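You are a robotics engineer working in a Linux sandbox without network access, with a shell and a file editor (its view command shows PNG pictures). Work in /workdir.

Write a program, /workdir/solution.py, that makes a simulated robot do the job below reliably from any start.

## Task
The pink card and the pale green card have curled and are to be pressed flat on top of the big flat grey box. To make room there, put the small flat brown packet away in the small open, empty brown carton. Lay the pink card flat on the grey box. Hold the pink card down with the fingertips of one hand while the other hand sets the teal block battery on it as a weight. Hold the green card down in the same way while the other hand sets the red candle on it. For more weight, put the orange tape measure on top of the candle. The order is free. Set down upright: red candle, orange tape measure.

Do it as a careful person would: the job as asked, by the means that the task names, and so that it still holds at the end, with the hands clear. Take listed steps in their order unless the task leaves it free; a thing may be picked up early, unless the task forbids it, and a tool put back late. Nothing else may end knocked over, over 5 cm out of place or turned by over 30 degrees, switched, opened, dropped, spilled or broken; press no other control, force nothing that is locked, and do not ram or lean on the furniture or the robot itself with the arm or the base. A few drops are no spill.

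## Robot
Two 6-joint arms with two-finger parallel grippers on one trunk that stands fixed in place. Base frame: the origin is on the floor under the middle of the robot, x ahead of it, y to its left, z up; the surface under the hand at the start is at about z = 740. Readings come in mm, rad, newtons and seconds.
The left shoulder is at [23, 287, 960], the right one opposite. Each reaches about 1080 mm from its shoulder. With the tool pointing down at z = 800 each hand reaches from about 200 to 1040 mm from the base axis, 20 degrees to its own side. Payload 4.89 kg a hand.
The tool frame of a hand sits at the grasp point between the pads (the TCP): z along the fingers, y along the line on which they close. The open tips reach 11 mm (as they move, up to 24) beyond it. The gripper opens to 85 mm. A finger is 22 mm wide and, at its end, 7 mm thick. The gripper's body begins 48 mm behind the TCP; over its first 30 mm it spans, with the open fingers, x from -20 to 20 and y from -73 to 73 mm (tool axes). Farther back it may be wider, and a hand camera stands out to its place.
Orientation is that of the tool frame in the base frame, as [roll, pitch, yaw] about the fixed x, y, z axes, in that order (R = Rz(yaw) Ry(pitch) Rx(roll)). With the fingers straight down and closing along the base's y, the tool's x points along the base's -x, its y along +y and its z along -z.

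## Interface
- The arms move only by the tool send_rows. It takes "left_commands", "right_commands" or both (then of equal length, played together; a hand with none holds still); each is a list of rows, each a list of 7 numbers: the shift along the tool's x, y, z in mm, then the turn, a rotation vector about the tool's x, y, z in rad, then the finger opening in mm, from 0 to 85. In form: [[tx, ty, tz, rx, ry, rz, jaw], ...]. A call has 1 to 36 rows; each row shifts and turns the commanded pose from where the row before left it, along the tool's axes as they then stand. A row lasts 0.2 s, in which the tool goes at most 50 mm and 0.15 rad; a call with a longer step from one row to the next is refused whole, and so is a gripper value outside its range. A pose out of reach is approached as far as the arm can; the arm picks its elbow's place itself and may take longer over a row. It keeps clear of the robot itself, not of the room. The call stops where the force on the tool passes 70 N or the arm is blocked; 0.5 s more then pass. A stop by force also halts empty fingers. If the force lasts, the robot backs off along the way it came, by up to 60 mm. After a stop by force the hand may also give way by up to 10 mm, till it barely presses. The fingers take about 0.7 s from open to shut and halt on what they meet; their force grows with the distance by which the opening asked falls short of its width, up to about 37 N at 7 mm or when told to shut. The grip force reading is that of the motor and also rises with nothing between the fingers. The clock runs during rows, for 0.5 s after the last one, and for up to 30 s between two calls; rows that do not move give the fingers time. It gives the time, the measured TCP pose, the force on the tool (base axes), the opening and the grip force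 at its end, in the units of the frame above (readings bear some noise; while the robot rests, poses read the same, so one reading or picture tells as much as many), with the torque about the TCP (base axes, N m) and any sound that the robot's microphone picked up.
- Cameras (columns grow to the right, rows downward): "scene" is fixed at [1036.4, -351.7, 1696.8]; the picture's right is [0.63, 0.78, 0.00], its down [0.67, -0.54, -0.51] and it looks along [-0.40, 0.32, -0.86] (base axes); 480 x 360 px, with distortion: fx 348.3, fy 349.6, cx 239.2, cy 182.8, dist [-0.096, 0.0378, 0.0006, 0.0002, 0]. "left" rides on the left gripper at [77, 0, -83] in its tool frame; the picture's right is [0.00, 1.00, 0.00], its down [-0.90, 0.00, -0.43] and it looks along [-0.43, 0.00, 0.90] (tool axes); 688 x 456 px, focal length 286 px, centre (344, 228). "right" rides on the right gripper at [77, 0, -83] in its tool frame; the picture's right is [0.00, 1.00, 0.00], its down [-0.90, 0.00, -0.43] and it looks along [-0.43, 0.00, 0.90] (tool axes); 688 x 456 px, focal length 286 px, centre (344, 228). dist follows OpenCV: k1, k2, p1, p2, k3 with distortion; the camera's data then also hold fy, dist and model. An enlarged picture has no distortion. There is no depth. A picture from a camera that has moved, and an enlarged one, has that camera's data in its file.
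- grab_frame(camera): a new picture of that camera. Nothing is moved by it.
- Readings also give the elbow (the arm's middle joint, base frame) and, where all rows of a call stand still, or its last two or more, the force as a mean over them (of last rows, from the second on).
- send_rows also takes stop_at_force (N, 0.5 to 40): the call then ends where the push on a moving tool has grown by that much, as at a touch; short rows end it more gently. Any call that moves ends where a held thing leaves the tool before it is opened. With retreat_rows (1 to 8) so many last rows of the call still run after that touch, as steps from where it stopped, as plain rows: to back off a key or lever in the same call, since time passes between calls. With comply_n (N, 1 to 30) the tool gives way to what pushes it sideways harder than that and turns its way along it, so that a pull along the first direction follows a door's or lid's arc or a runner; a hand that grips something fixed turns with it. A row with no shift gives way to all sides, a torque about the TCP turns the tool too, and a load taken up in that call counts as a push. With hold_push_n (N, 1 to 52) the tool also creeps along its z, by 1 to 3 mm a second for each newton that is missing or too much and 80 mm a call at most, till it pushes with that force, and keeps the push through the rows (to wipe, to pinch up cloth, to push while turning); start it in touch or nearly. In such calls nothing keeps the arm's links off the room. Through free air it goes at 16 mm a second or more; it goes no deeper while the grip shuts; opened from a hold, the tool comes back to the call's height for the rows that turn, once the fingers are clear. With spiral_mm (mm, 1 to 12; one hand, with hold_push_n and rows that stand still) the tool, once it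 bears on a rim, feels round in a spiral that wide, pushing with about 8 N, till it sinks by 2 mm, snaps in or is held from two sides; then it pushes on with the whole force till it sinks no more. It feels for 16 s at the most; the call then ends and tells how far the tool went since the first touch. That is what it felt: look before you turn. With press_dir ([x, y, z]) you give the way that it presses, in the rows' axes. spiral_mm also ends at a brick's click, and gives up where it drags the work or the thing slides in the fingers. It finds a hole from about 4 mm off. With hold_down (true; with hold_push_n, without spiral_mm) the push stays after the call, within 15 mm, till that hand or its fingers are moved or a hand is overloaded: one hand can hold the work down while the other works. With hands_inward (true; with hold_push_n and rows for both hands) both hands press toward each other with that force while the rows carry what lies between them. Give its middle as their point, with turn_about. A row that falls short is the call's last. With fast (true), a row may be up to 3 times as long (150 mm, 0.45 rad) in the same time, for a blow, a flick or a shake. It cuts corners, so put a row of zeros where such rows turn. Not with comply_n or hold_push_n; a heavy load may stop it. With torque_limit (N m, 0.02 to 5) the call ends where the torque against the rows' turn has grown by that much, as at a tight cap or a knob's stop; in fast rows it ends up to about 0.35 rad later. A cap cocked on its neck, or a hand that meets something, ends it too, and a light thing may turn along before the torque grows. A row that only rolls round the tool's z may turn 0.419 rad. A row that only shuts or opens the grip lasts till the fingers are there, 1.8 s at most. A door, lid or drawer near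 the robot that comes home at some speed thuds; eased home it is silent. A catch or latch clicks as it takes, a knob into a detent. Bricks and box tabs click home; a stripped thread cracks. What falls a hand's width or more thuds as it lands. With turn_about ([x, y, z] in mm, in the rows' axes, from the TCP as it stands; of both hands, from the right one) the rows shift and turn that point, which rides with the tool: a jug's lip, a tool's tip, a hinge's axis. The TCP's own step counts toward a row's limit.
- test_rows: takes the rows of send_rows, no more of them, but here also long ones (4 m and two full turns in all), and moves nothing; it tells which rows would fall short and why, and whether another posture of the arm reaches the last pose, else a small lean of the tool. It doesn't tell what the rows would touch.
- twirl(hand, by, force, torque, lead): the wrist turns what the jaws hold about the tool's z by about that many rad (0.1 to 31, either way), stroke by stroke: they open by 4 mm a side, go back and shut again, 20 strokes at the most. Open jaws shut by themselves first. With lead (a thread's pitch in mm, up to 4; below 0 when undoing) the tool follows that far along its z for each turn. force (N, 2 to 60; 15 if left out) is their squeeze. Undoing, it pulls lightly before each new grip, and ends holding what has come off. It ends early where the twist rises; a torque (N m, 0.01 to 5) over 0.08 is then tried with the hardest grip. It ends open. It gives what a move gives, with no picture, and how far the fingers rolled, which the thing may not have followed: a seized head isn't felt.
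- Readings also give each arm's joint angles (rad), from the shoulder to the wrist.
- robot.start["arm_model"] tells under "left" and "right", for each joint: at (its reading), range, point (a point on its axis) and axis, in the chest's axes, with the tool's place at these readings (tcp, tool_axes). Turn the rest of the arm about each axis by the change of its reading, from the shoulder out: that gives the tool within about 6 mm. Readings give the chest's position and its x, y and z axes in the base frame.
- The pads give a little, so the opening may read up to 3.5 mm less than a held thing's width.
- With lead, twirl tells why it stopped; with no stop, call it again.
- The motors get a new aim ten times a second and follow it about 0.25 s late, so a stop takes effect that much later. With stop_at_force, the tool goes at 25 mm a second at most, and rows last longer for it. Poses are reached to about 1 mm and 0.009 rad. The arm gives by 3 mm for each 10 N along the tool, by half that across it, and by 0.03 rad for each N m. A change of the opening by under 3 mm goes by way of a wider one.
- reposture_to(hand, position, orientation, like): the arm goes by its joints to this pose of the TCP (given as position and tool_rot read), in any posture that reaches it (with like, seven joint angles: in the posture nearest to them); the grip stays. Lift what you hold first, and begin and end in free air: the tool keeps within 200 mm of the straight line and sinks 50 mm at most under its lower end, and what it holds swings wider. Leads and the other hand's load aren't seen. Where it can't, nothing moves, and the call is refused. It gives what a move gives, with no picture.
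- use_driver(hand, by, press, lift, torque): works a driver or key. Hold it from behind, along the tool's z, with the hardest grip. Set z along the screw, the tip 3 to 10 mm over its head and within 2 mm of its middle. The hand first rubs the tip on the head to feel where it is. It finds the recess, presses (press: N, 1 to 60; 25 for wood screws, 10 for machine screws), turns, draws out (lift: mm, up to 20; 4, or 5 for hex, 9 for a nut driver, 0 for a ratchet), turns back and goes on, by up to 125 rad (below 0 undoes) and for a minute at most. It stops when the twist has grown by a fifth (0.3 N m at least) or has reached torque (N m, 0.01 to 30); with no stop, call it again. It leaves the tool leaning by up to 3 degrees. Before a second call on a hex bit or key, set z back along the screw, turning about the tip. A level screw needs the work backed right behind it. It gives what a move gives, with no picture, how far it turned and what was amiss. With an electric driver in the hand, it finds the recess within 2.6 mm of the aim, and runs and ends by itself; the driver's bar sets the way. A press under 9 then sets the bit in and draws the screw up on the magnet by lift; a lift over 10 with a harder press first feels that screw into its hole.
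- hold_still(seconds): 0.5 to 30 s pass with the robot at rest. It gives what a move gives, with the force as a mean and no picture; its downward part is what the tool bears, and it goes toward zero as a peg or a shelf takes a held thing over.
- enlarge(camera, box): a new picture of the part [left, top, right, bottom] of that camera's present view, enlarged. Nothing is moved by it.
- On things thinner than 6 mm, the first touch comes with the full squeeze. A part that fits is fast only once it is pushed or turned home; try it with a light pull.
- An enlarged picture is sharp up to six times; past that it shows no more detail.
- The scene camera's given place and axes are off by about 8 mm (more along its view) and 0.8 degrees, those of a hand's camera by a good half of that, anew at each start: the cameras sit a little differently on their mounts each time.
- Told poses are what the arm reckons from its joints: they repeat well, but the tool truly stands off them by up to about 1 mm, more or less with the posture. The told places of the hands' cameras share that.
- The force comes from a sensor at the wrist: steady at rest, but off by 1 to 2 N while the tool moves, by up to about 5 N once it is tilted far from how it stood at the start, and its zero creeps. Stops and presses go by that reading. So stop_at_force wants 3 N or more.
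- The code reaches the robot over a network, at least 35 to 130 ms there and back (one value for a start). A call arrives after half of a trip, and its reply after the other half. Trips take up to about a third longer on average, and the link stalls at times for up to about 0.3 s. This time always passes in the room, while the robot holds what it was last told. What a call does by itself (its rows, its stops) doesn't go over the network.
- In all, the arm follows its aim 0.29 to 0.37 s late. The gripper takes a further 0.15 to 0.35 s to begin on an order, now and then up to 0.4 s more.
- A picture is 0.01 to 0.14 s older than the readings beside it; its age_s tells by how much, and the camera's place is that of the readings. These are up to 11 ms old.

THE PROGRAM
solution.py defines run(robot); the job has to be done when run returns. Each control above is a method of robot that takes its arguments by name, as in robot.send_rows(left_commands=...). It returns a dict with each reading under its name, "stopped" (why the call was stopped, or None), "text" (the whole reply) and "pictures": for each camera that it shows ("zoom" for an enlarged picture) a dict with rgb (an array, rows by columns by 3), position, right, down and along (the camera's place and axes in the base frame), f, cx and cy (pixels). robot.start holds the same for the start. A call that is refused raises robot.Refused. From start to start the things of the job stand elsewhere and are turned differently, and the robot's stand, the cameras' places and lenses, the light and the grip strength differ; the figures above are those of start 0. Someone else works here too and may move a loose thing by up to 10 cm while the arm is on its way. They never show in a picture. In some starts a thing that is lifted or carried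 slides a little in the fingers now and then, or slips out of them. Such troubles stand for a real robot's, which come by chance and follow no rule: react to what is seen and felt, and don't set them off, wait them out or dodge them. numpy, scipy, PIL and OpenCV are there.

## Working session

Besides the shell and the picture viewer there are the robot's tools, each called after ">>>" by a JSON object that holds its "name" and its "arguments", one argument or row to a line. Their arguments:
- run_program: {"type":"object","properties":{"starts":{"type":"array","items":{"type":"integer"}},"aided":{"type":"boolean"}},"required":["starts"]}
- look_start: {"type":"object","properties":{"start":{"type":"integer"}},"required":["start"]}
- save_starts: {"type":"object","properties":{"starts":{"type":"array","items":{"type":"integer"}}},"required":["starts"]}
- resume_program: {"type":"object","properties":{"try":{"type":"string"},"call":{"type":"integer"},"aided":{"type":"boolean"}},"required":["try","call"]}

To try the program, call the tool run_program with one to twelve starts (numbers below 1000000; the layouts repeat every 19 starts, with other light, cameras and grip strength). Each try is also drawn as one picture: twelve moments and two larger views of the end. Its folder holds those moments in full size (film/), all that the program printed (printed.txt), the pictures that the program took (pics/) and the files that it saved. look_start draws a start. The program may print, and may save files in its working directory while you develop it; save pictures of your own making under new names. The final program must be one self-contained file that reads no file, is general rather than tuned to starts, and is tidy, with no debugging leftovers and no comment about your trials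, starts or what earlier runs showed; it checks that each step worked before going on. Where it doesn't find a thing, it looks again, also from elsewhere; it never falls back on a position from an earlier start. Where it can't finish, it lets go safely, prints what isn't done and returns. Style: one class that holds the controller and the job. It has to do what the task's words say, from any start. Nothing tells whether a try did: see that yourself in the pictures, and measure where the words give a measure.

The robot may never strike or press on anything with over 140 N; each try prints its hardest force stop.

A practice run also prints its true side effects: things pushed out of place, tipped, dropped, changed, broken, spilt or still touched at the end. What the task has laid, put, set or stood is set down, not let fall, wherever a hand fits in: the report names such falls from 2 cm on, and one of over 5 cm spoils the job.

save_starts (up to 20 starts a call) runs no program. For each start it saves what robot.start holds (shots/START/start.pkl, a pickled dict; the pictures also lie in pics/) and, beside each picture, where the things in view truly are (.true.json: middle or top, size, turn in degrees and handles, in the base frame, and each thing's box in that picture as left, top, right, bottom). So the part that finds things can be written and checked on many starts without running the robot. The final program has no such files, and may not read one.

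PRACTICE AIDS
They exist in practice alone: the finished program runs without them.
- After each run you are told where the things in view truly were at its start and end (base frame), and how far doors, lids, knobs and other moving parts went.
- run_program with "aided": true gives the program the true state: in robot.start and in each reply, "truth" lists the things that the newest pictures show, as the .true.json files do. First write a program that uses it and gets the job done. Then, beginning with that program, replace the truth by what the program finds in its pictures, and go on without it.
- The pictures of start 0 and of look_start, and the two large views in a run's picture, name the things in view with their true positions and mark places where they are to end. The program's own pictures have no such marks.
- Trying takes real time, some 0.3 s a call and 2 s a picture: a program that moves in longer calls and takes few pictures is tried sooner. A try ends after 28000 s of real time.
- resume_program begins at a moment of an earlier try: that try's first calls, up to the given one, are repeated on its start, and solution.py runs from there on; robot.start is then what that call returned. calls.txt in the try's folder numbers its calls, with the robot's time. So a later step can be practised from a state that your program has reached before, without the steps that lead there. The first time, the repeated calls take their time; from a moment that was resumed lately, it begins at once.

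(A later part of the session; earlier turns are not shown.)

```bash
cd /workdir/dev; sed -n 830,1230p core.py
```

```text
            sides = cv2.blur(level @ np.float32([s * s, -2 * c * s, c * c]), (1, 2 * long + 1))
            score = sum(np.sqrt(np.roll(ends, k * long, 0).clip(0)) + np.sqrt(np.roll(sides, k * across, 1).clip(0))
                        for k in (-1, 1)) * inside / 4
            i, j = np.unravel_index(score.argmax(), score.shape)
            if score[i, j] > best[0]:
                best = (score[i, j], shift(*middle[:2], height) @ turn(2, yaw) @ shift(steps[i], steps[j]))
        return best[1], best[0]

    def find_carton(self, views):
        """The carton's rim: round a dark brown patch that stays put at the rim's height from every side."""
        xs, ys = np.arange(250, 1100, 10.0), np.arange(-1000, 1000, 10.0)
        laid = [self.overhead(view, self.coloured(view, CARTON_INSIDE), xs, ys, CARTON_RIM) for view in views]
        brown = sum(mask * weight for mask, weight in laid) / (sum(weight for _, weight in laid) + 1e-5)
        peak, rims = cv2.blur(brown, (7, 7)) - cv2.blur(brown, (31, 31)), []
        for _ in range(3):
            i, j = np.unravel_index(peak.argmax(), peak.shape)
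            rims.append(self.rectangle(views, CARTON - WALL, CARTON_RIM, (xs[i], ys[j]), 90, deg(np.arange(0, 180, 3))))
            peak[np.hypot(xs[:, None] - xs[i], ys - ys[j]) < 150] = -1
        return max(rims, key=lambda rim: rim[1])

    # ---------------------------------------------------------------- mapping the table

    def calibrate(self, views):
        """Finds how each camera really sits on its hand, from features that several views share."""
        sift, features, pairs = cv2.SIFT_create(900, contrastThreshold=0.015), [], []
        for view in views:
            points, marks = sift.detectAndCompute(cv2.cvtColor(view["rgb"], cv2.COLOR_RGB2GRAY), view["inner"])
            rays = np.array([(p.pt[0] - 0.25, p.pt[1] - 0.25, 1) for p in points]) @ inv(view["lens"]).T
            features.append((rays / norm(rays, axis=1)[:, None], marks))
        told = np.array([view["told"] for view in views])
        for i, j in product(range(len(views)), repeat=2):
            if i < j and 50 < norm(told[i, :3, 3] - told[j, :3, 3]) < 480:
                pairs += [(i, j, *features[i][0][a.queryIdx], *features[j][0][a.trainIdx])
                          for a, b in cv2.BFMatcher().knnMatch(features[i][1], features[j][1], k=2)
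                          if a.distance < 0.7 * b.distance]
        pairs, spread = np.array(pairs), np.array([4, 4, 4, 0.007, 0.007, 0.007])

        def mounts(x):
            return {hand: screw(six * spread) for hand, six in zip(SIDE, x.reshape(2, 6))}

        def misfit(x, pairs):
            mount = mounts(x)
            first, second = (told @ np.array([mount[view["hand"]] for view in views]))[pairs[:, :2].T.astype(int)]
            a, b = (first[:, :3, :3] @ pairs[:, 2:5, None])[..., 0], (second[:, :3, :3] @ pairs[:, 5:, None])[..., 0]
            across_a, across_b = (np.cross(first[:, :3, 3] - second[:, :3, 3], ray) for ray in (a, b))
            return views[0]["lens"][0, 0] * (across_a * b).sum(1) / np.sqrt((across_a ** 2 + across_b ** 2).sum(1))

        x = np.zeros(12)
        for limit in (5.0, 1.5):
            good = pairs[np.abs(misfit(x, pairs)) < limit]
            x = least_squares(lambda x: np.r_[misfit(x, good), 1.5 * x], x, loss="soft_l1", f_scale=0.5).x
        self.mount = mounts(x)
        for view in views:
            view["pose"] = view["told"] @ self.mount[view["hand"]]

    @staticmethod
    def depth_points(view, neighbours):
        """Points in space for the pixels of a view that its neighbours match at one depth only."""
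        def small(image):
            return cv2.resize(image, None, fx=0.5, fy=0.5, interpolation=cv2.INTER_AREA)

        def mean(image):
            return cv2.blur(image, (5, 5))

        lens = np.array([[0.5, 0, -0.25], [0, 0.5, -0.25], [0, 0, 1]]) @ view["lens"]
        (image, usable), *rest = [(np.sqrt(small(v["rgb"].astype(np.float32).mean(2)) + 4), small(v["inner"]))
                                  for v in [view] + neighbours]
        average = mean(image)
        variance = mean(image * image) - average ** 2 + 0.01
        nearness = np.linspace(1 / 1500, 1 / 150, 110)
        match, count = np.zeros((2, len(nearness)) + image.shape, np.float32)
        for neighbour, (other, valid) in zip(neighbours, rest):
            between = inv(neighbour["pose"]) @ view["pose"]
            for k, near in enumerate(nearness):
                plane = lens @ (between[:3, :3] + np.outer(between[:3, 3], (0, 0, near))) @ inv(lens)
                warped, seen = (cv2.warpPerspective(source, plane, image.shape[::-1], flags=kind | cv2.WARP_INVERSE_MAP)
                                for source, kind in ((other, cv2.INTER_LINEAR), (valid, cv2.INTER_NEAREST)))
                level = mean(warped)
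                alike = 2 * (mean(warped * image) - level * average) / (mean(warped * warped) - level ** 2 + variance)
                match[k] += seen * np.maximum(alike, 0)
                count[k] += seen
        match /= np.maximum(count, 2)
        v, u = np.nonzero((match[1:-1].max(0) > 0.6) & (usable > 0))
        curves = match[:, v, u]
        k = curves[1:-1].argmax(0) + 1
        before, best, after = (curves[k + d, np.arange(len(k))] for d in (-1, 0, 1))
        sure = best - (curves * (np.abs(np.arange(len(nearness))[:, None] - k) > 3)).max(0) > 0.06
        between = np.clip((after - before) / np.maximum(2 * (2 * best - before - after), 1e-6), -0.5, 0.5)
        near = nearness[k] + between * (nearness[1] - nearness[0])
        return place(view["pose"], np.c_[u, v, np.ones(len(u))] @ inv(lens).T / near[:, None])[sure]

    def point_cloud(self, views):
        """Points above the table on which at least three views agree."""
        clouds = []
        for view in views:
            same = [v for v in views if v is not view and v["hand"] == view["hand"]]
            same.sort(key=lambda v: norm(v["pose"][:3, 3] - view["pose"][:3, 3]))
            points = self.depth_points(view, same[:4])
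            cells = (points - MAP_ORIGIN) / MAP_CELL
            clouds.append(points[((cells > (1, 1, 5)) & (cells < np.subtract(MAP_SHAPE, (1, 1, 8)))).all(1)])
        points = np.vstack(clouds)
        points = points[sum(cKDTree(cloud).query(points, distance_upper_bound=8)[0] < 8 for cloud in clouds) >= 3]
        return points[cKDTree(points).query(points, k=[12], distance_upper_bound=15)[0][:, 0] < 15]

    def carton_walls(self, points):
        """The carton's walls in its own frame, and each open flap as a plate from the rim to the edge seen over it."""
        local, walls = place(inv(self.carton), points), []
        for quarter in range(4):
            long, across = CARTON[:2] if quarter % 2 == 0 else CARTON[1::-1]
            rim = turn(2, quarter * np.pi / 2) @ shift(0, (across - WALL) / 2)
            walls.append((rim @ shift(z=-CARTON[2] / 2), (long, WALL, CARTON[2])))
            x, y, z = place(inv(rim), local).T
            over = (np.abs(x) < long / 2 - 25) & (np.abs(y - 15) < 30) & (z > 40) & (z < 130)
            if over.sum() > long:
                out, up = np.median(y[over]), np.median(z[over]) + 5
                flap = rim @ shift(0, out / 2, up / 2) @ turn(0, -np.arctan2(out, up))
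                walls.append((flap, (long, 8, np.hypot(out, up))))
        return walls

    def build_map(self, points):
        """Keeps the box and the carton as shapes, and all that is no thing of the job as a distance field."""
        self.walls = self.carton_walls(points)
        known = [(self.box @ shift(z=-BOX[2] / 2 - 10), BOX, 24), (self.box, (*BOX[:2] - 30, 50), 18),
                 (self.carton @ shift(z=-CARTON[2] / 2), CARTON, 24)]
        known += [(self.carton @ pose, size, 20) for pose, size in self.walls]
        known += [(pose, THINGS[name]["size"], 24) for name, pose in self.at.items() if name != "pink card"]
        if "pink card" in self.at:
            known.append((self.at["pink card"] @ shift(self.raised_end() * 75), (30, 120, 160), 16))
        for pose, size, margin in known:
            points = points[box_distance(points, pose, size) > margin]
        cells = np.round((points - MAP_ORIGIN) / MAP_CELL).astype(int)
        count = np.zeros(MAP_SHAPE)
        np.add.at(count, tuple(cells.T), 1)
        low = np.arange(MAP_SHAPE[2]) * MAP_CELL < 135
        count[low & (27 * ndimage.uniform_filter(count, 3) < 55)] = 0
        cluster = ndimage.label(count, np.ones((3, 3, 3)))[0]
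        weight = np.bincount(cluster.ravel(), count.ravel())
        cells = np.argwhere(weight[cluster] >= np.where(low, 200, 45))
        heights = np.full(MAP_SHAPE[:2], -1)
        np.maximum.at(heights, (cells[:, 0], cells[:, 1]), cells[:, 2])
        tall = ndimage.grey_dilation(np.where(heights * MAP_CELL > 280, heights, -1), 3)
        for bridge in ((19, 1), (1, 19)):
            heights = np.maximum(heights, ndimage.grey_erosion(ndimage.grey_closing(tall, bridge), 3))
        squared = np.where(heights * MAP_CELL > 220, ndimage.grey_dilation(heights, 9), -1)
        heights = np.maximum(heights, ndimage.grey_dilation(squared, 3))
        self.clutter = MAP_CELL * ndimage.distance_transform_edt(np.arange(MAP_SHAPE[2]) > heights[..., None])

    def move_both(self, goals):
        """Takes both arms at once to postures high over the table."""
        count = max(len(self.sample(hand, [self.joints(hand), q], 42.0)) for hand, q in goals.items()) + 1
        stopped = self.send({hand: self.links(hand, np.linspace(self.joints(hand), q, count)[1:])[-1]
                             for hand, q in goals.items()})
        if stopped:
            raise RuntimeError(f"the arms were stopped while looking round ({stopped})")

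    def look_round(self):
        """Takes overlapping pictures of the whole work area from above."""
        views, aside = [], 60 * np.sin(self.rounds * np.array([2.0, 4.5]))
        self.rounds += 1
        for x, y, z, tilt, yaw in SURVEY:
            goals = {}
            for hand, side in SIDE.items():
                home = np.array([300, side * SHOULDER[1], z])
                spot = np.r_[(x, side * y) + aside + (self.centre - (435, 0)) * (0.6, 0.7), z]
                spots = home + np.linspace(1, 0, 30)[:, None] * (spot - home)
                q = self.solve(hand, shift(*spots.T) @ pointing(side * deg(yaw), deg(tilt)))
                goals[hand] = q[np.argmax(q[:, 2] > 0.45)]
            if self.clutter is not None and not views:
                for hand, q in goals.items():
                    self.travel(hand, q)
            self.move_both(goals)
            views += self.glance()
        return views

    def get_bearings(self):
        """Raises the hands and takes the middle of the work area from a first look."""
        self.move_both({hand: self.solve(hand, shift(z=1250 - self.tool(hand)[2, 3]) @ self.tool(hand))
                        for hand in SIDE})
        views = self.glance()
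        for view in views:
            self.balance(view["hand"], [view])
        self.centre = np.array([450.0, np.mean([self.tool(hand)[1, 3] for hand in SIDE])])
        if self.locate("pink card", views):
            self.centre = self.at["pink card"][:2, 3] + (0, 100)

    def survey(self):
        """Calibrates the cameras, finds everything and maps the clutter."""
        if self.clutter is None:
            self.get_bearings()
        self.understand(self.look_round())

    def understand(self, views):
        for hand in SIDE:
            self.balance(hand, [view for view in views if view["hand"] == hand])
        self.calibrate(views)
        known, self.at, self.box = self.at, {}, None
        on_top = [name for name in ("green card", "packet") if self.locate(name, views)]
        near, reach = (self.at[on_top[0]][:2, 3], 170) if on_top else (self.centre + (250, 0), 350)
        self.box, box_score = self.rectangle(views, BOX, BOX_TOP, near, reach, deg(np.arange(0, 180, 1.5)))
        self.at = {name: known[name] for name in self.done if name in known}
        for name in THINGS:
            if name not in self.done:
                self.locate(name, views)
        self.front = min([pose[0, 3] for pose in (self.box, *self.at.values())]) - 20
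        self.carton, carton_score = self.find_carton(views)
        self.build_map(self.point_cloud(views))
        if min(box_score, carton_score) < 0.35:
            raise RuntimeError("the box or the carton cannot be made out")

    # ---------------------------------------------------------------- looking again

    def glance(self):
        return [self.snap(hand) for hand in SIDE]

    def watch(self, point, hand=None, busy=None, unlike=(), distance=230.0):
        """Aims a free hand's camera at a point, from another side than the views in unlike; returns the hand.

        With busy, the postures that the other arm is about to take, that arm is left alone.
        """
        yaw, tilt, far = combinations(deg(np.arange(0, 360, 30)), deg([-45, -25, 0, 25, 45]), [1.0, 1.5])
        poses = shift(*point) @ pointing(yaw, tilt) @ shift(-50, 0, -CAMERA[2] - far * distance)
        rays = place(poses, [CAMERA])[:, 0] - point
        sight = np.full((len(rays), 5, 4), 15.0)
        sight[..., :3] = point + np.linspace(0.3, 0.9, 5)[:, None] * rays[:, None]
        rays /= norm(rays, axis=1)[:, None]
        penalty = far - rays[:, 2] + 2.0 * (np.min(self.room(sight), (0, 2)) < 0)
        for view in unlike:
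            earlier = view["pose"][:3, 3] - point
            penalty += 2 * np.exp(-norm(rays - earlier / norm(earlier), axis=1) / 0.4)
        others = None
        if busy is not None:
            others = np.vstack([*bulky(self.balls(OTHER[hand], np.asarray(busy))), self.body(OTHER[hand])])
            penalty += 2.0 * (ball_distance(sight, others).min(1) < 0)
        options = [(*option, eye) for eye in ([hand] if hand else SIDE) if not self.held[eye]
                   for option in self.rate(eye, poses[None], 85.0, penalty, others=others, spare=20.0)[:3]]
        for _, _, q, eye in sorted(options, key=COST):
            if busy is None or self.route(eye, q[0], search=False) is not None:
                self.jaw[eye] = 85.0
                self.travel(eye, q[0], alone=busy is not None)
                return eye
        return None

    def find(self, name, enough=0.45):
        """Looks from several sides where a thing was last seen, then from farther off, then everywhere.

        Returns the views that it was found in.
        """
        views, merit = [], 0.0
        for distance in (230.0, 210.0, 310.0, 400.0) if name in self.at else ():
            if merit < enough:
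                hand = self.watch(self.at[name][:3, 3], unlike=views, distance=distance)
                views += [self.snap(hand)] if hand else self.glance()
                merit = self.track(name, views, trust=0.01)
        if not merit and not any(self.held.values()):
            self.at.pop(name, None)
            views = self.look_round()
            merit = self.locate(name, views)
        if not merit:
            raise RuntimeError(f"the {name} cannot be found")
        return views

    def confirm(self, *names):
        """Corrects the poses of things from where the cameras stand, or else looks for them."""
        views = self.glance()
        for name in names:
            if name not in self.at or not self.track(name, views):
                self.find(name, enough=0.25)

    def settle(self, look):
        """Looks, and again for as long as something is seen to move; returns how far things have moved or tipped."""
        def layout():
            return np.array([(*pose[:2, 3], 20 * pose[2, 2]) for pose in (self.box, self.carton, *self.at.values())])

        first = latest = layout()
        for _ in range(8):
            look()
            earlier, latest = latest, layout()
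            if norm(latest - earlier, axis=1).max() < 5:
                break
            self.reading.update(self.robot.hold_still(seconds=0.6))
        return norm(latest - first, axis=1).max()

    def silhouette(self, view, solids):
        """The pixels that some boxes cover."""
        mask, cube = np.zeros_like(view["free"]), np.array(list(product((-0.5, 0.5), repeat=3)))
        for pose, size in solids:
            pixels = self.project(view, place(pose, cube * size))[0]
            cv2.fillConvexPoly(mask, cv2.convexHull(pixels.astype(np.int32)), 1)
        return mask > 0

    def track_carton(self, view):
        """Slides the carton's shape over the brown in a view till it covers it best, then fits the rim."""
        def cover(pose):
            parts = [(shift(z=-CARTON[2] / 2), CARTON), *self.walls]
            return brown[self.silhouette(view, [(pose @ part, size) for part, size in parts])].sum()

        brown = self.coloured(view, CARDBOARD) - 0.5 * view["free"]
        for name, pose in self.loads().items():
            brown[self.silhouette(view, [(pose, THINGS[name]["size"])])] = 0
        pose = max(self.carton @ shift(*combinations(*[np.arange(-100, 101, 20)] * 2)), key=cover)
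        for step in (12, 12, 12, 8, 8, 4, 4, 2, 2):
            x, y, yaw = combinations(*[(0, -step, step)] * 3)
            pose = max(pose @ shift(x, y) @ turn(2, yaw / 120), key=cover)
        yaws = np.arctan2(pose[1, 0], pose[0, 0]) + deg(np.arange(-6, 7))
        rim, score = self.rectangle([view], CARTON - WALL, CARTON_RIM, pose[:3, 3], 12, yaws)
        self.carton = rim if score > 0.55 else pose

    def track_box(self, hand, busy):
        """Looks at the box with a free hand. If the green card on it has moved, the box may have gone along."""
        middle, known, views = self.box[:3, 3], self.at["green card"][:3, 3], []
        for distance in (280.0, 330.0, 380.0):
            self.watch(middle, hand, busy=busy, unlike=views, distance=distance)
            views.append(self.snap(hand))
            if self.track("green card", views) and norm(self.at["green card"][:3, 3] - known) < 10:
                return views
        yaw, carried = np.arctan2(self.box[1, 0], self.box[0, 0]), middle + self.at["green card"][:3, 3] - known
        stayed = self.rectangle(views, BOX, BOX_TOP, middle, 6, yaw + deg(np.arange(-2, 3)))[1]
        pose, went = self.rectangle(views, BOX, BOX_TOP, carried, 30, yaw + deg(np.arange(-18, 19, 1.5)))
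        if went > stayed + 0.05:
            self.box = pose
        return views

    def check_grasp(self, hand, views):
        """Corrects where the held thing sits between the fingers, if it has plainly slid or swung."""
        (name, grasp), tool, best = self.held[hand], self.tool(hand), -0.1
        for spread, margin in (((1, 2, 1, 0, 0, 0), 0.1), ((10, 2, 25, 0, 0, 0), 0.07), ((10, 2, 25, 0, 0.3, 0), 0.12)):
            merit, pose = self.fit(name, views, tool @ inv(grasp), spread, tool[:3, :3], 15.0)
            if merit > best + margin:
                best, self.held[hand] = merit, (name, inv(pose) @ tool)
            best = max(best, 0)

    # ---------------------------------------------------------------- choosing grips and landings

    def raised_end(self):
        """Which way along the pink card its higher end lies."""
        return 1.0 if self.at["pink card"][2, 0] > 0 else -1.0

    def grips(self, name):
        """Ways to grip a thing: tool poses in its frame, the widths gripped, and costs.

        On a fallen thing the fingertips stay short of the side that it will be set on.
        """
        level, size = stance(name, self.at[name])
        if name == "pink card":
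            raised = self.raised_end()
            corner, slant, roll = combinations([-1, 1], deg(np.arange(0, 81, 5)), [-1, 1])
            tips = shift(raised * (size[0] / 2 - 12), corner * (size[1] / 2 - 11), 0.5)
            axes = pointing(np.pi / 2 * (1 + raised) + raised * corner * slant, deg(91)) @ turn(2, roll * np.pi / 2)
            return tips @ axes @ shift(z=-fingertip(0)), np.zeros(len(roll)), 0.3 * np.abs(slant - 0.5)
        tilts = [-50, -40, -30, 30, 35, 40, 50] if name == "packet" else np.arange(-60, 61, 7.5)
        yaws = np.arange(0, 360, {"candle": 10, "packet": 180}.get(name, 90))
        yaw, tilt, higher = combinations(yaws, deg(tilts), [4, 14, 22] if THINGS[name]["size"][2] > 30 else [0])
        width, depth = np.where(np.abs(yaw % 180 - 90) > 30, size[1], size[0]), min(size[2] / 2, 12)
        cost = 0.5 * np.abs(tilt) + 0.5 * (width > size[:2].min()) + (higher / 22) ** 2 / 2
        if not level[2, 2]:
            cost[(yaw % 90 > 0) | (higher > 4)] = np.inf
            higher = 17 * (width == THINGS["candle"]["size"][2])
        height = np.maximum(3 + depth * np.cos(tilt) + FINGER_HALF_WIDTH * np.abs(np.sin(tilt)) - size[2] / 2, higher)
        beyond = 3 + depth * np.abs(np.sin(tilt)) + FINGER_HALF_WIDTH * np.cos(tilt) - (size[:2].sum() - width) / 2
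        back = 30 * (name == "packet") + np.maximum(beyond, 0) * (level[2, 2] < 1)
        tips = level @ turn(2, deg(yaw)) @ shift(-back * np.sign(tilt), 0, height) @ pointing(0, tilt) @ shift(z=depth)
        return tips @ shift(z=-fingertip(width.clip(0, 85))), width, cost

    def opening(self, width):
        """How wide the fingers stand as they come to a thing or leave it."""
        return min(width + 25.0 / self.daring, 85.0) if width else 25.0

    def pick_ways(self, name):
        """For each grip, the tool's poses before the thing, on it, and with it lifted."""
        grip = self.at[name] @ self.grips(name)[0]
        return np.array([grip @ shift(z=-way_in(name)), grip, shift(z=55.0) @ grip])

    def choose_pick(self, name, plan_put):
        """The hand, grip and postures that serve best both for picking a thing up and for putting it down."""
        grasps, widths, penalty = self.grips(name)
        ways, options = self.pick_ways(name), []
        for hand, width in product(SIDE, np.unique(widths)):
            rated = self.rate(hand, ways, self.opening(width), np.where(widths == width, penalty, np.inf),
                              things=self.without(name), touch=not width)
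            options += [(*option, hand) for option in rated]
        best, puts = (np.inf, None), {}
        for cost, option, q, hand in sorted(options, key=COST):
            if cost + min(puts.values(), default=0) / 2 > best[0] - 0.3 and best[1]:
                break
            key = (hand, q[0, 4] > 0, widths[option], *inv(grasps[option])[:3, 2:].round(2).ravel())
            if key not in puts:
                puts[key] = plan_put(hand, grasps[option], widths[option], q[-1])[0]
            if cost + puts[key] < best[0]:
                best = (cost + puts[key], (hand, option, q))
        return best[1]

    @staticmethod
    def put_ways(targets, grasp, lift, way_out):
        """For each target pose of a thing, the tool's poses over it, on the way down, at it and drawn back."""
        down = targets @ grasp
        return np.array([shift(z=lift) @ down, shift(z=lift / 2) @ down, down, down @ shift(z=-way_out)])

    def carton_ways(self, grasp):
        """The packet is too long to lie across the carton and the hand too wide for the other way: it leans."""
        yaw, slope, lean, along = combinations(deg([-90, 90]), deg([48, 53, 58]), deg(np.arange(-24, 25, 8)),
                                               [-24, 0, 24])
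```

```bash
cd /workdir/dev; sed -n 1230,1700p core.py
```

```text
                                               [-24, 0, 24])
        free_end_down = turn(1, slope) @ turn(2, np.pi * (grasp[0, 3] > 0))
        targets = shift(along) @ turn(1, lean) @ turn(2, yaw) @ shift(2) @ free_end_down
        lowest = place(targets, corners("packet"))[..., 2].min(1)
        targets = self.carton @ shift(z=WALL - CARTON[2] - lowest) @ targets
        penalty = 2 * np.abs(slope - deg(53)) + np.abs(lean) + np.abs(along) / 200
        return self.put_ways(targets, grasp, 125.0, 90.0), penalty

    def card_ways(self, grasp):
        """The tool's poses over a place on the box, with the far edge down, the near edge let down, and drawn back.

        For each way that the card may be turned, the two best free places are kept.
        """
        xs, ys = np.arange(-90, 91, 30), np.arange(-60, 61, 30)
        x, y, yaw, pitch = combinations(xs, ys, deg(np.arange(0, 360, 15)), deg([25, 33]))
        local = shift(x, y, 0.5) @ turn(2, yaw)
        size = np.array(THINGS["pink card"]["size"])
        outline = place(local, np.transpose(combinations(*[np.linspace(-0.5, 0.5, 5)] * 2, [0])) * size)
        margin = (BOX[:2] / 2 - np.abs(outline[..., :2])).min((1, 2))
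        for name, pose in self.without("pink card").items():
            margin = np.minimum(margin, box_distance(place(self.box, outline), pose, THINGS[name]["size"]).min(1))
        flat = self.box @ local @ grasp
        penalty = np.exp(-margin / 15) + 2 * (pitch - pitch.min()) + (self.box @ local)[:, 0, 3] / 600
        penalty = np.where(margin > 10, penalty, np.inf).reshape(len(xs) * len(ys), -1)
        np.put_along_axis(penalty, penalty.argsort(0)[2:], np.inf, 0)
        up, reach = np.sign(grasp[2, 1]), place(inv(grasp), corners("pink card"))[:, 2].max()
        tilted = flat @ shift(z=reach) @ turn(0, up * pitch) @ shift(z=-reach)
        lowest = place(tilted @ inv(grasp), corners("pink card"))[..., 2].min(1)
        tilted = shift(z=BOX_TOP + 1.5 - lowest) @ tilted
        tips = flat @ shift(z=fingertip(0))
        tips[:, 2, 3] = BOX_TOP + 8
        steep = turn(0, up * deg(50)) @ shift(0, up * 10, -fingertip(20))
        clear = tips @ shift(z=-32) @ steep
        ways = np.array([shift(z=45.0) @ tilted, tilted, tips @ steep, clear, shift(z=60.0) @ clear])
        return ways, penalty.ravel()

    def stack_ways(self, name, grasp, base, along=0.0):
        """Ways to stand a thing on another, turned any way, this far along it from its middle."""
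        spot = self.at[base] @ shift(along, 0, (THINGS[base]["size"][2] + THINGS[name]["size"][2]) / 2)
        return self.put_ways(spot @ turn(2, deg(np.arange(0, 360, 15))), grasp, 45.0, way_in(name)), 0.0

    def parking(self, name):
        """A function that gives, for a grasp, the ways to set a thing aside on a free part of the box.

        It goes upright or else nearer to that, turned handily for the next grip; at need it goes back as it lay.
        """
        lying, others = {**self.origin, **self.at}[name], self.without(name)
        x, y, yaw = combinations(np.arange(-105, 106, 35), np.arange(-90, 91, 45), deg(np.arange(0, 360, 30)))
        spots, size = self.box @ shift(x, y) @ turn(2, yaw), np.array(THINGS[name]["size"])
        crowded = np.full(len(spots), name not in BASES)
        for other, pose in others.items():
            crowded |= box_distance(spots[:, :3, 3], pose, THINGS[other]["size"]) < norm(size[:2]) / 2
        stances = [np.eye(4)] if lying[2, 2] > 0.5 else [np.eye(4), lying]
        if lying[2, 2] < -0.5:
            stances += [turn(0, np.pi / 2), turn(0, -np.pi / 2)]
        targets = np.vstack([spots[~crowded] @ shift(z=sides[2] / 2) @ level.T
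                             for level, sides in (stance(name, pose) for pose in stances)])
        top = targets[:, 2, 2].round()
        side = np.where(top, targets[:, :2, 1].T, targets[:, :2, 2].T)
        grips = shift(*targets[:, :3, 3].T + [[0], [0], [20]]) @ pointing(np.arctan2(*-side[::-1]), deg(52))
        regrip = np.where(top < 1, 8.0, 0.0)
        for hand, roll in product(SIDE, (0, np.pi)):
            ways = np.array([grips @ shift(z=-way_in(name)), grips]) @ turn(2, roll)
            for cost, option, _ in self.rate(hand, ways, 70.0, np.where(top < 1, 0, np.inf), things=others):
                regrip[option] = min(regrip[option], cost)
        penalty = np.r_[10 * (1 - top) + regrip, np.inf if name in self.at else 40]
        return lambda grasp: (self.put_ways(np.vstack([targets, [lying]]), grasp, 55.0, way_in(name)), penalty)

    def press_ways(self, card, end):
        """Ways to set the shut fingertips on one end of a card: over it, and just short of it."""
        tilts = deg([-60, -50, -45, -40, -30, 30, 40, 45])
        yaw, tilt, across = combinations(deg(np.arange(0, 360, 5)), tilts, [-27, 0, 27])
        spot = self.at[card] @ shift(end * (THINGS[card]["size"][0] / 2 - 16), across, THINGS[card]["size"][2] / 2)
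        touch = spot @ pointing(yaw, tilt) @ shift(-FINGER_HALF_WIDTH * np.sign(tilt), 0, -fingertip(0))
        return np.array([shift(z=50.0) @ touch, shift(z=6.0) @ touch]), 0.3 * np.abs(tilt) + np.abs(across) / 60

    def plan_put(self, name, ways, hand, grasp, width, after=None, others=None):
        """The best of the ways to put a thing down: its cost, option and postures."""
        poses, penalty = ways(grasp)
        gap = self.opening(width) if width else 20.0
        rated = self.rate(hand, poses, gap, penalty, after, things=self.without(name), others=others)
        return rated[0] if rated else (np.inf, None, None)

    def plan_weighting(self, name, hand, grasp, width, after=None):
        """The best way for one hand to hold a card down and the other to set a weight on it.

        Returns the cost, the end that is held, the holding hand's option and postures, and the other's postures.
        """
        card, best = BASES[name], (np.inf,)
        for end in (-1, 1):
            poses, _ = self.stack_ways(name, grasp, card, -12.0 * end)
            puts = self.rate(hand, poses, self.opening(width), 0.0, after, things=self.without(name))
            if not puts:
                continue
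            presses, penalty = self.press_ways(card, end)
            holds = self.rate(OTHER[hand], presses, 0.0, penalty, things={**self.at, name: poses[2, 0] @ inv(grasp)})
            if not holds:
                continue
            holds = holds[:100] + holds[100::len(holds) // 200 + 1]
            costs, _, postures = map(np.array, zip(*holds))
            holding = bulky(self.balls(OTHER[hand], postures[:, -1], 0.0))[:, SHOULDER_END:-PADS]
            for cost, option, q in puts[:10]:
                working = bulky(self.balls(hand, q[[0, 2, 3]], self.opening(width)))[:, SHOULDER_END:-PADS]
                load = place(poses[:2, option] @ inv(grasp), corners(name)).reshape(-1, 3)
                load = np.c_[load, np.full(len(load), 12 / self.daring ** 2 - 22)]
                apart = ball_distance(holding, np.vstack([*working, load])).min(1)
                total = np.where(apart > 22, cost + costs + 2 * np.exp((12 - apart) / 14), np.inf)
                if total.min() < best[0]:
                    best = (total.min(), end, *holds[total.argmin()][1:], q)
        return best

    # ---------------------------------------------------------------- handling things

    def approach(self, choose, ways, look, alone=False):
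        """Goes to where the best way begins and looks, till what is seen no longer shifts that way much.

        Less room is accepted only where no roomy way exists. Returns the hand, the option and its corrected poses.
        """
        for _ in range(4):
            for self.daring in DARING:
                choice = choose()
                if choice:
                    break
            else:
                raise RuntimeError("there is no clear way to do the next step")
            hand, option, q = choice
            self.travel(hand, q[0], then=q, alone=alone)
            moved = self.settle(partial(look, hand, q))
            poses = ways()[:, option]
            off = inv(self.tool(hand)) @ poses[0]
            if moved < 10 and norm(off[:3, 3]) < 16 and np.trace(off[:3, :3]) > 2.95:
                self.reach(hand, poses[0], 10.0)
                return hand, option, poses
        raise RuntimeError("things do not stay where they were seen")

    def take(self, name, plan_put, look=None):
        """Picks a thing up, unless it is in a hand already; returns that hand.

        A weight that no single roomy grip can bring to its place is set aside first and gripped anew.
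        """
        for hand, load in self.held.items():
            if load and load[0] == name:
                return hand
        if name not in self.at:
            self.find(name)
        for _ in range(3 if name in BASES else 0):
            self.daring = DARING[1]
            if self.choose_pick(name, plan_put):
                break
            self.put_back(self.pick(name, partial(self.plan_put, name, self.parking(name))))
            self.find(name)
            if self.at[name][2, 2] > 0.5:
                break
        return self.pick(name, plan_put, look)

    def pick(self, name, plan_put, look=None):
        """Grips a thing in a way that suits where it is to go, and lifts it; returns the hand."""
        def choose():
            choice = self.choose_pick(name, plan_put)
            if choice:
                self.jaw[choice[0]] = self.opening(self.grips(name)[1][choice[1]])
            return choice

        hand, option, (before, grip, lifted) = self.approach(
            choose, lambda: self.pick_ways(name), look or (lambda *_: self.confirm(name)))
        width = self.grips(name)[1][option]
        stopped = self.line(hand, grip, 5.0, stop_at_force=7) or self.set_jaw(hand, width - 15)
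        if stopped or not self.gripping(hand) or not -6 < self.gap(hand) - width < 9:
            self.snags[hand].append(self.joints(hand))
            self.set_jaw(hand, self.opening(width))
            self.line(hand, before)
            raise RuntimeError(f"the {name} was not gripped ({stopped or 'the fingers closed on something else'})")
        self.done.discard(name)
        self.origin[name] = self.at.pop(name)
        self.held[hand] = (name, inv(self.origin[name]) @ self.tool(hand))
        self.reach(hand, lifted, 12.0)
        return hand

    def touch_down(self, hand, goal, early=12.0, late=8.0):
        """Lowers the tool till it feels a surface about where the goal is; returns how high above it, or None."""
        stopped = self.line(hand, shift(z=early) @ goal, 5.0, stop_at_force=6)
        stopped = stopped or self.line(hand, shift(z=-late) @ goal, 1.5, stop_at_force=4)
        return self.tool(hand)[2, 3] - goal[2, 3] if stopped else None

    def release(self, hand, opening):
        name, grasp = self.held[hand]
        self.at[name], self.held[hand] = self.tool(hand) @ inv(grasp), None
        self.done.add(name)
        self.set_jaw(hand, opening)

    def set_down(self, hand, poses):
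        """Lowers the held thing till it stands, lets go and draws back."""
        over, _, down, back = poses
        name = self.held[hand][0]
        height = self.touch_down(hand, down, late=22.0)
        if height is None or height > 22:
            self.line(hand, over)
            raise RuntimeError(f"the {name} met {'nothing' if height is None else 'something'} on its way down")
        self.release(hand, self.opening(self.gap(hand)))
        self.at[name] = down @ inv(self.tool(hand)) @ self.at[name]
        self.reach(hand, shift(z=max(height, 0)) @ back, 12.0)

    def carry(self, hand, ways, look, others=None):
        """Brings the held thing over the best place for it; returns the poses that lead on from there."""
        name = self.held[hand][0]

        def choose():
            width = self.gap(hand) if self.jaw[hand] else 0.0
            cost, option, q = self.plan_put(name, ways, hand, self.held[hand][1], width, others=others)
            return (hand, option, q) if cost < np.inf else None

        return self.approach(choose, lambda: ways(self.held[hand][1])[0], look, alone=others is not None)[2]

    def hold_down(self, hand, touch):
        """Presses the fingertips on what lies under them and keeps that push."""
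        height = self.touch_down(hand, touch, early=8.0)
        if height is None or abs(height) > 7:
            raise RuntimeError("the fingertips did not come down on the card")
        self.send({hand: np.array([self.tool(hand)] * 6)}, hold_push_n=7, hold_down=True,
                  press_dir=(-self.tool(hand)[2, :3]).tolist())

    def put_back(self, hand):
        """Sets the held thing aside or, failing that, on whatever lies under it."""
        def look(*_):
            self.check_grasp(hand, self.glance())

        name = self.held[hand][0]
        self.attempt(lambda: self.set_down(hand, self.carry(hand, self.parking(name), look)))
        if self.held[hand]:
            start = self.tool(hand)
            self.line(hand, shift(z=TABLE - start[2, 3]) @ start, 5.0, stop_at_force=5)
            self.release(hand, 85.0)
            self.line(hand, shift(z=100.0) @ self.tool(hand))
        self.done.discard(name)

    # ---------------------------------------------------------------- the job

    def stow_packet(self):
        """Leans the packet in the carton, and sees that the carton stands round it."""
        def look(hand, _):
            self.track_carton(self.snap(hand))

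        if not self.in_carton():
            hand = self.take("packet", partial(self.plan_put, "packet", self.carton_ways))
            self.set_down(hand, self.carry(hand, self.carton_ways, look))
            look(hand, None)
        if not self.in_carton():
            self.done.discard("packet")
            raise RuntimeError("the packet is not in the carton")
        self.done.add("packet")
        del self.at["packet"]

    def lay_card(self):
        """Pinches the pink card by its raised end and lets it down on the box, far edge first."""
        name, views = "pink card", []

        def look_at_card(hand, q):
            known = self.at[name]
            self.watch(known[:3, 3], OTHER[hand], busy=q, unlike=views)
            views.append(self.snap(OTHER[hand]))
            if self.track(name, views[-1:]) and norm(self.at[name][:3, 3] - known[:3, 3]) > 18:
                views[:] = self.find(name)
            else:
                self.track(name, views)

        def look_at_box(hand, q):
            self.check_grasp(hand, self.track_box(OTHER[hand], q))

        if "green card" not in self.at:
            self.find("green card")
        if name in self.at or not any(self.held.values()):
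            views += self.find(name)
        hand = self.take(name, partial(self.plan_put, name, self.card_ways), look_at_card)
        _, tilted, lowered, clear, away = self.carry(hand, self.card_ways, look_at_box)
        self.line(hand, tilted, 4.0, stop_at_force=4)
        self.release(hand, 20.0)
        for pose in (lowered, clear):
            self.line(hand, pose, 4.0, stop_at_force=6)
        self.at[name] = shift(*self.at[name][:2, 3], BOX_TOP + 1) @ turn(2, np.arctan2(*self.at[name][1::-1, 0]))
        self.reach(hand, away)
        self.find(name, enough=0.25)

    def weight_card(self, name):
        """One hand holds a card down at one end while the other sets a weight on it."""
        card, plan = BASES[name], []

        def choose():
            plan[:] = self.plan_weighting(name, hand, self.held[hand][1], self.gap(hand))
            self.jaw[holder] = 0.0
            return (holder, *plan[2:4]) if plan[0] < np.inf else None

        def look(*_):
            self.check_grasp(hand, self.glance())

        if card not in self.at:
            self.find(card)
        hand = self.take(name, partial(self.plan_weighting, name))
        holder = OTHER[hand]
        _, _, (over, near) = self.approach(choose, lambda: self.press_ways(card, plan[1])[0],
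                                           lambda *_: self.confirm(card))
        pressed = self.at[card]
        try:
            self.hold_down(holder, shift(z=-6.0) @ near)
            self.set_down(hand, self.carry(hand, lambda grasp: self.stack_ways(name, grasp, card, -12.0 * plan[1]),
                                           look, self.body(holder)))
        finally:
            self.line(holder, shift(z=15.0) @ near, 8.0)
        self.confirm(name, card)
        if norm(self.at[card][:2, 3] - pressed[:2, 3]) > 15:
            self.done.discard(name)
            raise RuntimeError(f"the {card} was not under the fingertips")

    def top_candle(self):
        """Stands the tape measure on the candle, while the other hand's camera looks on."""
        name = "tape measure"

        def ways(grasp):
            return self.stack_ways(name, grasp, "candle")

        def look(hand, q):
            self.watch(self.at["candle"][:3, 3] + (0, 0, 50), OTHER[hand], busy=q)
            views = self.glance()
            self.check_grasp(hand, views)
            if not self.track("candle", views):
                self.find("candle", enough=0.1)
            if not self.in_place("candle"):
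                raise RuntimeError("the candle no longer stands on the green card")

        hand = self.take(name, partial(self.plan_put, name, ways))
        self.set_down(hand, self.carry(hand, ways, look))
        self.confirm(name)

    def in_carton(self, margin=-5.0):
        """Whether the packet's last known place is within the carton."""
        inside = self.carton @ shift(z=-CARTON[2] / 2)
        return "packet" in self.at and box_distance(self.at["packet"][:3, 3], inside, CARTON) < margin

    def stands(self, name):
        """Whether a weight was last seen standing upright on the thing that it belongs on."""
        base = BASES[name]
        if name not in self.at or base not in self.at:
            return False
        pose, under = inv(self.at[base]) @ self.at[name], np.array(THINGS[base]["size"]) / 2
        return (pose[2, 2] > 0.95 and abs(place(pose, corners(name))[:, 2].min() - under[2]) < 7
                and (np.abs(pose[:2, 3]) < under[:2] - 14).all())

    def in_place(self, name):
        """Whether a thing was brought to its place in the way asked and was last seen there."""
        if name in BASES:
            return name in self.done and self.stands(name) and self.in_place(BASES[name])
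        if name == "packet":
            return name in self.done and name not in self.at
        if name not in self.at:
            return False
        outline = place(self.at[name], corners(name))
        return np.abs(outline[:, 2] - BOX_TOP).max() < 5 and all(self.on_box(point, -15) for point in outline)

    def due(self, name):
        """Whether a thing has yet to be brought to its place, that place is ready, and nothing stands on the thing."""
        ready = name not in ("battery", "tape measure") or self.in_place(BASES[name])
        return ready and not self.in_place(name) and not any(BASES[top] == name and self.stands(top) for top in BASES)

    def inspect(self):
        """Draws the hands back and looks at everything on the box."""
        for hand in SIDE:
            self.make_way(hand)
        self.watch(self.box[:3, 3], distance=300.0)
        self.confirm(*[name for name in self.at if self.in_place(name)])

    def attempt(self, step):
        """Runs a step; tells whether it came to its end."""
        try:
            step()
        except (RuntimeError, LookupError, ValueError, self.robot.Refused) as trouble:
            print(trouble)
            return False
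        return True

    def let_go(self, keep=None):
        """Puts back whatever the hands hold, but for one thing."""
        for hand, load in self.held.items():
            if load and load[0] != keep:
                self.put_back(hand)

    def work_on(self, name, step, tries):
        """One try at a step. Each failure makes the next try start from farther back."""
        self.let_go(keep=name if tries < 2 else None)
        if tries == 3:
            self.survey()
        if tries and name in self.at:
            self.find(name, enough=0.8)
        if self.due(name):
            step()

    def do_job(self):
        steps = {"packet": self.stow_packet,
                 "pink card": self.lay_card,
                 "battery": partial(self.weight_card, "battery"),
                 "candle": partial(self.weight_card, "candle"),
                 "tape measure": self.top_candle}
        tries, inspected = dict.fromkeys(steps, 0), False
        surveyed = any(self.attempt(self.survey) for _ in range(3))
        while surveyed:
            due = [name for name in steps if self.due(name) and tries[name] < TRIES]
            if due:
                self.attempt(partial(self.work_on, due[0], steps[due[0]], tries[due[0]]))
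                tries[due[0]] += 1
            elif inspected:
                break
            else:
                self.attempt(self.let_go)
                self.attempt(self.inspect)
            inspected = not due
        for hand in SIDE if surveyed else ():
            self.attempt(partial(self.make_way, hand))
        missing = [name for name in steps if not self.in_place(name)]
        print("Not in place: " + ", ".join(missing) if missing else "The job is done.")


def run(robot):
    CardPresser(robot).do_job()
```

```bash
cd /workdir/dev; cat lg.sh; cat st.py; cat pv.py; cat tail.py; bash lg.sh 013_start82 0 100 170 | head -120
```

```text
# usage: lg.sh dir from to   (call numbers)
awk -v a=$2 -v b=$3 '{n=substr($2,2)+0; if(n>=a&&n<=b)print}' /workdir/runs/$1/log.txt | sed -e 's/; the commanded pose.*|/ |/' -e 's/the force on the tool changed by as much as was asked/force/' -e 's/ z\[-\?0.0, -\?0.0, 1.0\]//g' -e 's/\([0-9]\)\.0\([],]\)/\1\2/g' -e 's/^ *[0-9.]* //' -e 's/  */ /g' -e 's/ F\[[^]]*\]//' | grep -v -e '=watch' -e '=settle 0' | cut -c1-${4:-170}
from off import *
def restore(d,n=None):
    s=int(d.split('start')[-1]); c=CardPresser(R0(s))
    f=min(glob.glob(d+'/state*.pkl'),key=lambda f:int(f.split('state')[-1][:-4])); D=pickle.load(open(f,'rb')); H=D.pop('heights'); c.__dict__.update(D)
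    c.clutter=MAP_CELL*ndimage.distance_transform_edt(np.arange(MAP_SHAPE[2])>=H[...,None]); c.H=H
    return c
def why(c,hand,pose,gap,things=None,touch=False):
    out=[]
    for f in (1,-1):
        q=c.solve(hand,pose,f)
        if not np.isfinite(q).all(): out.append('unreach'); continue
        low,high=c.limits[hand].T
        b=c.balls(hand,q,gap); m=b[7:-PADS if touch else None]; cl,kn=c.room(m,things)
        size=np.clip(m[:,3],4,45); t1=(size/8-cl)/(6+size/3); t2=(np.minimum(.75*size-4.5,10)-kn)/(.6+size/4)
        out.append('q%s slack %.2f risk %.2f clutter#%d %.0f@%s known#%d %.0f@%s'%(q,np.minimum(q-low,high-q).min(),c.risk(hand,q[None],gap,things,touch=touch)[0],t1.argmax()+7-ARM,cl[t1.argmax()],m[t1.argmax()].round(),t2.argmax()+7-ARM,kn[t2.argmax()],m[t2.argmax()].round()))
    return out
def explain(c,hand,ways,gap,things,top=3,touch=False):
    for f in (1,-1):
        q=c.solve(hand,ways,f); low,high=c.limits[hand].T
        ok=np.flatnonzero(np.isfinite(q).all((0,2))&(np.minimum(q-low,high-q).min((0,2))>0.05))
        if not len(ok): print(hand,f,'none in reach'); continue
        r=np.array([c.risk(hand,s[ok],gap,things,touch=touch) for s in q])
        for j in np.argsort(r.max(0))[:top]:
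            i=ok[j]; k=r[:,j].argmax(); z=ways[k,i][:3,2]
            print(hand,f,i,'t%.0f y%.0f'%(np.degrees(np.arccos(min(1,-z[2]))),np.degrees(np.arctan2(z[1],z[0]))),'cu' if ways[k,i][2,0]>0 else '  ','step',k,why(c,hand,ways[k,i],gap,things,touch)[f<0])
def drawmap(c,f):
    im=cv2.applyColorMap(np.clip(c.H.astype(int)*5,0,255).astype(np.uint8),cv2.COLORMAP_TURBO); im=cv2.resize(im,None,fx=4,fy=4,interpolation=cv2.INTER_NEAREST)
    for p,z in c.solids(c.at):
        P=place(p,np.array(list(product((-.5,.5),repeat=3)))*z)[:,:2]; P=((P-MAP_ORIGIN[:2])/2+2)[:,::-1]
        cv2.polylines(im,[cv2.convexHull(P.astype(np.int32))],True,(255,255,255),1)
    cv2.imwrite(f,im[::-1,::-1])
from st import *
import re
def pics(d):
    N=[int(l.split()[0]) for l in open(d+'/calls.txt') if 'grab_frame' in l]
    for r in [int(l.split()[1][1:]) for l in open(d+'/log.txt') if '!!' in l and 'Refused(' in l]: N=[n+(n>=r) for n in N]
    return dict(zip(N,files(d)[2:]))
def view_at(c,d,n):
    """view of call n with the arms as they stood"""
    last=None
    for l in open(d+'/texts.txt'):
        if int(l.split()[0])<n and 'left_position' in l: last=l
    for h in SIDE:
        for k in ('position','tool_rot','joint angles'): c.reading[h+'_'+k]=json.loads(re.search(h+'_'+k+r': (\[[^]]*\])',last)[1])
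        c.reading[h+'_finger_gap']=float(re.search(h+r'_finger_gap: ([-\d.]+)',last)[1])
    f=pics(d)[n]; return c.as_view(f.split('_')[-1],load(f))
def draw(c,v,name,poses,size=260,zoom=1.5):
    im=v['rgb'][:,:,::-1].copy(); im=np.clip(im*1.3,0,255).astype(np.uint8); im[v['free']==0]=im[v['free']==0]//2+(60,0,0)
    im=cv2.resize(im,None,fx=zoom,fy=zoom)
    for b in c.blobs(v,name): cv2.polylines(im,[((b+.5)*zoom).astype(np.int32)],True,(255,255,0),1)
    for p,col in zip(poses,((0,255,0),(255,0,255),(255,255,255))):
        cv2.polylines(im,[cv2.convexHull(((c.project(v,place(p,corners(name)))[0]+.5)*zoom).astype(np.int32))],True,col,1)
    m=c.project(v,poses[0][:3,3])[0]*zoom; im=cv2.copyMakeBorder(im,400,400,400,400,0); x,y=np.clip((m+400-size/2).astype(int),0,np.array(im.shape[1::-1])-size)
    return im[y:y+size,x:x+size]
def sheet(ims,cols,f='a.png'):
    ims=ims+[ims[0]*0]*(-len(ims)%cols); cv2.imwrite(f,np.vstack([np.hstack(ims[i:i+cols]) for i in range(0,len(ims),cols)]))
def P(x,y,z,yaw): return shift(x,y,z)@turn(2,deg(yaw))
if __name__=='__main__':
    ims=[]
    for s,n,name,p in [(30,45,'packet',P(863,193,839,-94)),(30,44,'packet',P(863,193,839,-94)),(30,51,'packet',P(863,193,839,-94)),(31,144,'tape measure',P(566,-199,774,-72)),(31,150,'tape measure',P(566,-199,774,-72)),(33,137,'tape measure',P(705,-577,774,75)),(35,210,'tape measure',P(692,147,990,72)),(35,211,'tape measure',P(692,147,990,72))]:
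        d='../runs/008_start%d'%s; c=restore(d); ims.append(draw(c,view_at(c,d,n),name,[p],330))
    sheet(ims,4)


# ---- development logging
import time as _time, pickle as _pickle, traceback as _tb
np.set_printoptions(precision=2, suppress=True, linewidth=200)
_NAMES = {'packet': 'flat packet', 'pink card': 'index card', 'green card': 'green index card', 'battery': 'teal nine volt battery', 'candle': 'red pillar candle', 'tape measure': 'orange tape measure'}
_LOG = open('log.txt', 'w')
_STATE = dict(depth=0, calls=0, truth={})


def _fmt(a):
    if isinstance(a, np.ndarray) and a.shape == (4, 4):
        return '<%s y%.0f z%s>' % (a[:3, 3].round(1).tolist(), np.degrees(np.arctan2(a[1, 0], a[0, 0])), a[:3, 2].round(2).tolist())
    if isinstance(a, np.ndarray): return str(a) if a.size <= 6 else 'A'
    if isinstance(a, (float, np.floating)): return '%.2f' % a
    if isinstance(a, (list, tuple)): return '[' + ','.join(_fmt(x) for x in a[:8]) + ']' if not (a and isinstance(a[0], dict)) else '%dv' % len(a)
    if isinstance(a, dict) or callable(a): return '.'
    return str(a)


def _log(c, *a):
    print('%6.1f #%-3d %s%s' % (c.reading['time'], _STATE['calls'], ' ' * _STATE['depth'], ' '.join(map(str, a))), file=_LOG, flush=True)


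def _wrap(name, after=None, quiet=False):
    inner = getattr(CardPresser, name)

    def outer(c, *a, **k):
        if not quiet: _log(c, name, *[_fmt(x) for x in a])
        _STATE['depth'] += 1
        try: r = inner(c, *a, **k)
        except Exception as ex:
            if not getattr(ex, 'told', 0): _log(c, '!!', name, repr(ex), '' if isinstance(ex, RuntimeError) else _tb.format_exc()); ex.told = 1
            raise
        finally: _STATE['depth'] -= 1
        if after: _log(c, '=' + name, after(c, a, r))
        return r
    setattr(CardPresser, name, outer)


def _true(n):
    t = _STATE['truth'].get(_NAMES.get(n))
    return ' TRUE %s y%s t%s' % (t.get('centre'), t.get('yaw'), t.get('tilt')) if t else ''


def _hand(c, h): return '%s %s gap %.1f F%s' % (h, _fmt(c.tool(h)), c.gap(h), c.reading[h + '_force'])


def _dump(c, a, r):
    _pickle.dump({k: v for k, v in c.__dict__.items() if k not in ('robot', 'reading', 'clutter')} | dict(heights=(c.clutter == 0).sum(2).astype(np.uint8)), open('state%d.pkl' % _STATE['calls'], 'wb'))
    return ' '.join(n + _fmt(p) for n, p in c.at.items()) + ' box' + _fmt(c.box) + ' carton' + _fmt(c.carton)


for _n in ('stow_packet', 'lay_card', 'weight_card', 'top_candle', 'take', 'carry', 'find', 'make_way', 'look_round', 'put_back', 'slide_card', 'inspect', 'work_on'):
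    if hasattr(CardPresser, _n): _wrap(_n)
_wrap('understand', _dump)
_wrap('settle', lambda c, a, r: _fmt(r), True)
_wrap('travel', lambda c, a, r: _hand(c, a[0]) + ' q%s' % c.joints(a[0]), True)
_wrap('watch', lambda c, a, r: r, True)
_wrap('track', lambda c, a, r: '%s %s %s' % (a[0], bool(r), _fmt(c.at.get(a[0]))) + _true(a[0]) + ' [%.2f]' % r, True)
_wrap('check_grasp', lambda c, a, r: _fmt(c.tool(a[0]) @ inv(c.held[a[0]][1])) + _true(c.held[a[0]][0]) + ' ' + _STATE.get('scores', ''), True)
_wrap('track_carton', lambda c, a, r: _fmt(c.carton), True)
_wrap('track_box', lambda c, a, r: _fmt(c.box), True)
_wrap('set_jaw', lambda c, a, r: '%s ' % _fmt(a[1]) + _hand(c, a[0]), True)
_wrap('touch_down', lambda c, a, r: _fmt(r) + ' ' + _hand(c, a[0]), True)
_wrap('hold_down', lambda c, a, r: _hand(c, a[0]), True)
_fit = CardPresser.fit


def _fit2(c, *a, **k):
    r = _fit(c, *a, **k); _STATE['scores'] = '[%.2f]' % r[0]; return r


CardPresser.fit = _fit2


class _Spy:
    def __init__(s, robot): s.r = robot; s.start = robot.start; s.Refused = robot.Refused

    def __getattr__(s, name):
        def call(**k):
            _STATE['calls'] += 1
            r = getattr(s.r, name)(**k)
            t = r.get('truth') or []
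            for x in (t['things'] if isinstance(t, dict) else t): _STATE['truth'][x['name']] = x
            if r.get('stopped') or 'sound' in r.get('text', '').lower() or 'thud' in r.get('text', ''): _log(s.c, '  stop:', r.get('stopped'), '|', [l for l in r['text'].split('\n') if 'sound' in l.lower() or 'thud' in l])
            if name != 'grab_frame': print(_STATE['calls'], name, {a: b for a, b in k.items() if 'commands' not in a}, r['text'].replace('\n', ' '), file=_TEXT, flush=True)
            return r
        return call


_TEXT = open('texts.txt', 'w')


def run(robot):
    spy = _Spy(robot); spy.c = c = CardPresser(spy)
    try: c.do_job()
    except Exception: print(_tb.format_exc())
    _log(c, 'end cpu', _time.process_time())
#3 look_round
#33 understand 20v
#33 =understand packet<[720.5, 142.2, 839] y-3> pink card<[435.3, -50.1, 855.3] y-0 z[0.06, -0.02, 1]> green card<[642.3, 25.2, 830.5] y176> battery<[413.4, 420.8, 748.5]
#33 work_on packet . 0
#33 stow_packet
#33 take packet .
#34 =travel left <[661.5, 145.5, 897.6] y-3 z[0.5, -0.03, -0.86]> gap 85.0 q[ 0.26 0.44 1.96 2.92 1.67 -2.96]
#36 =track packet True <[719.8, 142, 839] y-3> [0.68]
#39 =set_jaw 45.00 left <[684.8, 143.7, 855.2] y-3 z[0.5, -0.03, -0.86]> gap 60.1
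#40 carry left . .
#41 stop: stopped in row 28 (left hand): the held thing left the tool | []
#41 !! travel RuntimeError('the packet slipped out of the fingers') 
#41 work_on packet . 1
#41 find packet
#41 make_way left [[ 0.39 0.69 1.39 1.9 1.97 -1.14]]
#43 =travel right <[665.4, -128.6, 861] y-90 z[0, -0.43, -0.9]> gap 85.0 q[ 0.39 0.69 1.4 1.9 1.98 -1.15]
#44 =track packet False <[665.7, -235.1, 749] y0> [-0.00]
#45 =travel right <[665.9, -184.9, 876.1] y-90 z[0, 0, -1]> gap 85.0 q[ 0.16 0.51 1.64 2.15 1.57 -1.41]
#46 =track packet False <[665.7, -235.1, 749] y0> [-0.00]
#47 =travel right <[640.4, -191.2, 975.8] y120 z[0.21, -0.36, -0.91]> gap 85.0 q[0.32 0.36 1.66 2.12 1.99 1.35]
#48 =track packet False <[665.7, -235.1, 749] y0> [-0.00]
#49 =travel right <[501.8, -140.6, 1008.6] y150 z[0.61, -0.36, -0.71]> gap 85.0 q[0.6 0.12 2.12 2.64 2.27 0.98]
#50 =track packet False <[665.7, -235.1, 749] y0> [-0.00]
#50 look_round
#51 =travel left <[508, 195.1, 1290.3] y-180 z[-0.26, 0, -0.97]> gap 45.2 q[0.17 0.22 0.89 0.85 1.53 0.17]
#52 =travel right <[506.8, -244, 1290.6] y180 z[-0.26, -0, -0.97]> gap 85.0 q[0.08 0.17 0.95 0.86 1.55 0.08]
#82 !! find RuntimeError('the packet cannot be found') 
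#82 work_on packet . 2
#82 stow_packet
#82 take packet .
#82 find packet
#82 look_round
#83 =travel left <[406.6, 277.7, 1291] y180 z[-0.26, -0, -0.96]> gap 45.2 q[ 0.02 -0.09 1.22 0.86 1.56 0.02]
#84 =travel right <[406.5, -161.1, 1291.1] y-180 z[-0.26, -0, -0.97]> gap 85.0 q[0.28 0.03 1.1 0.88 1.5 0.27]
```

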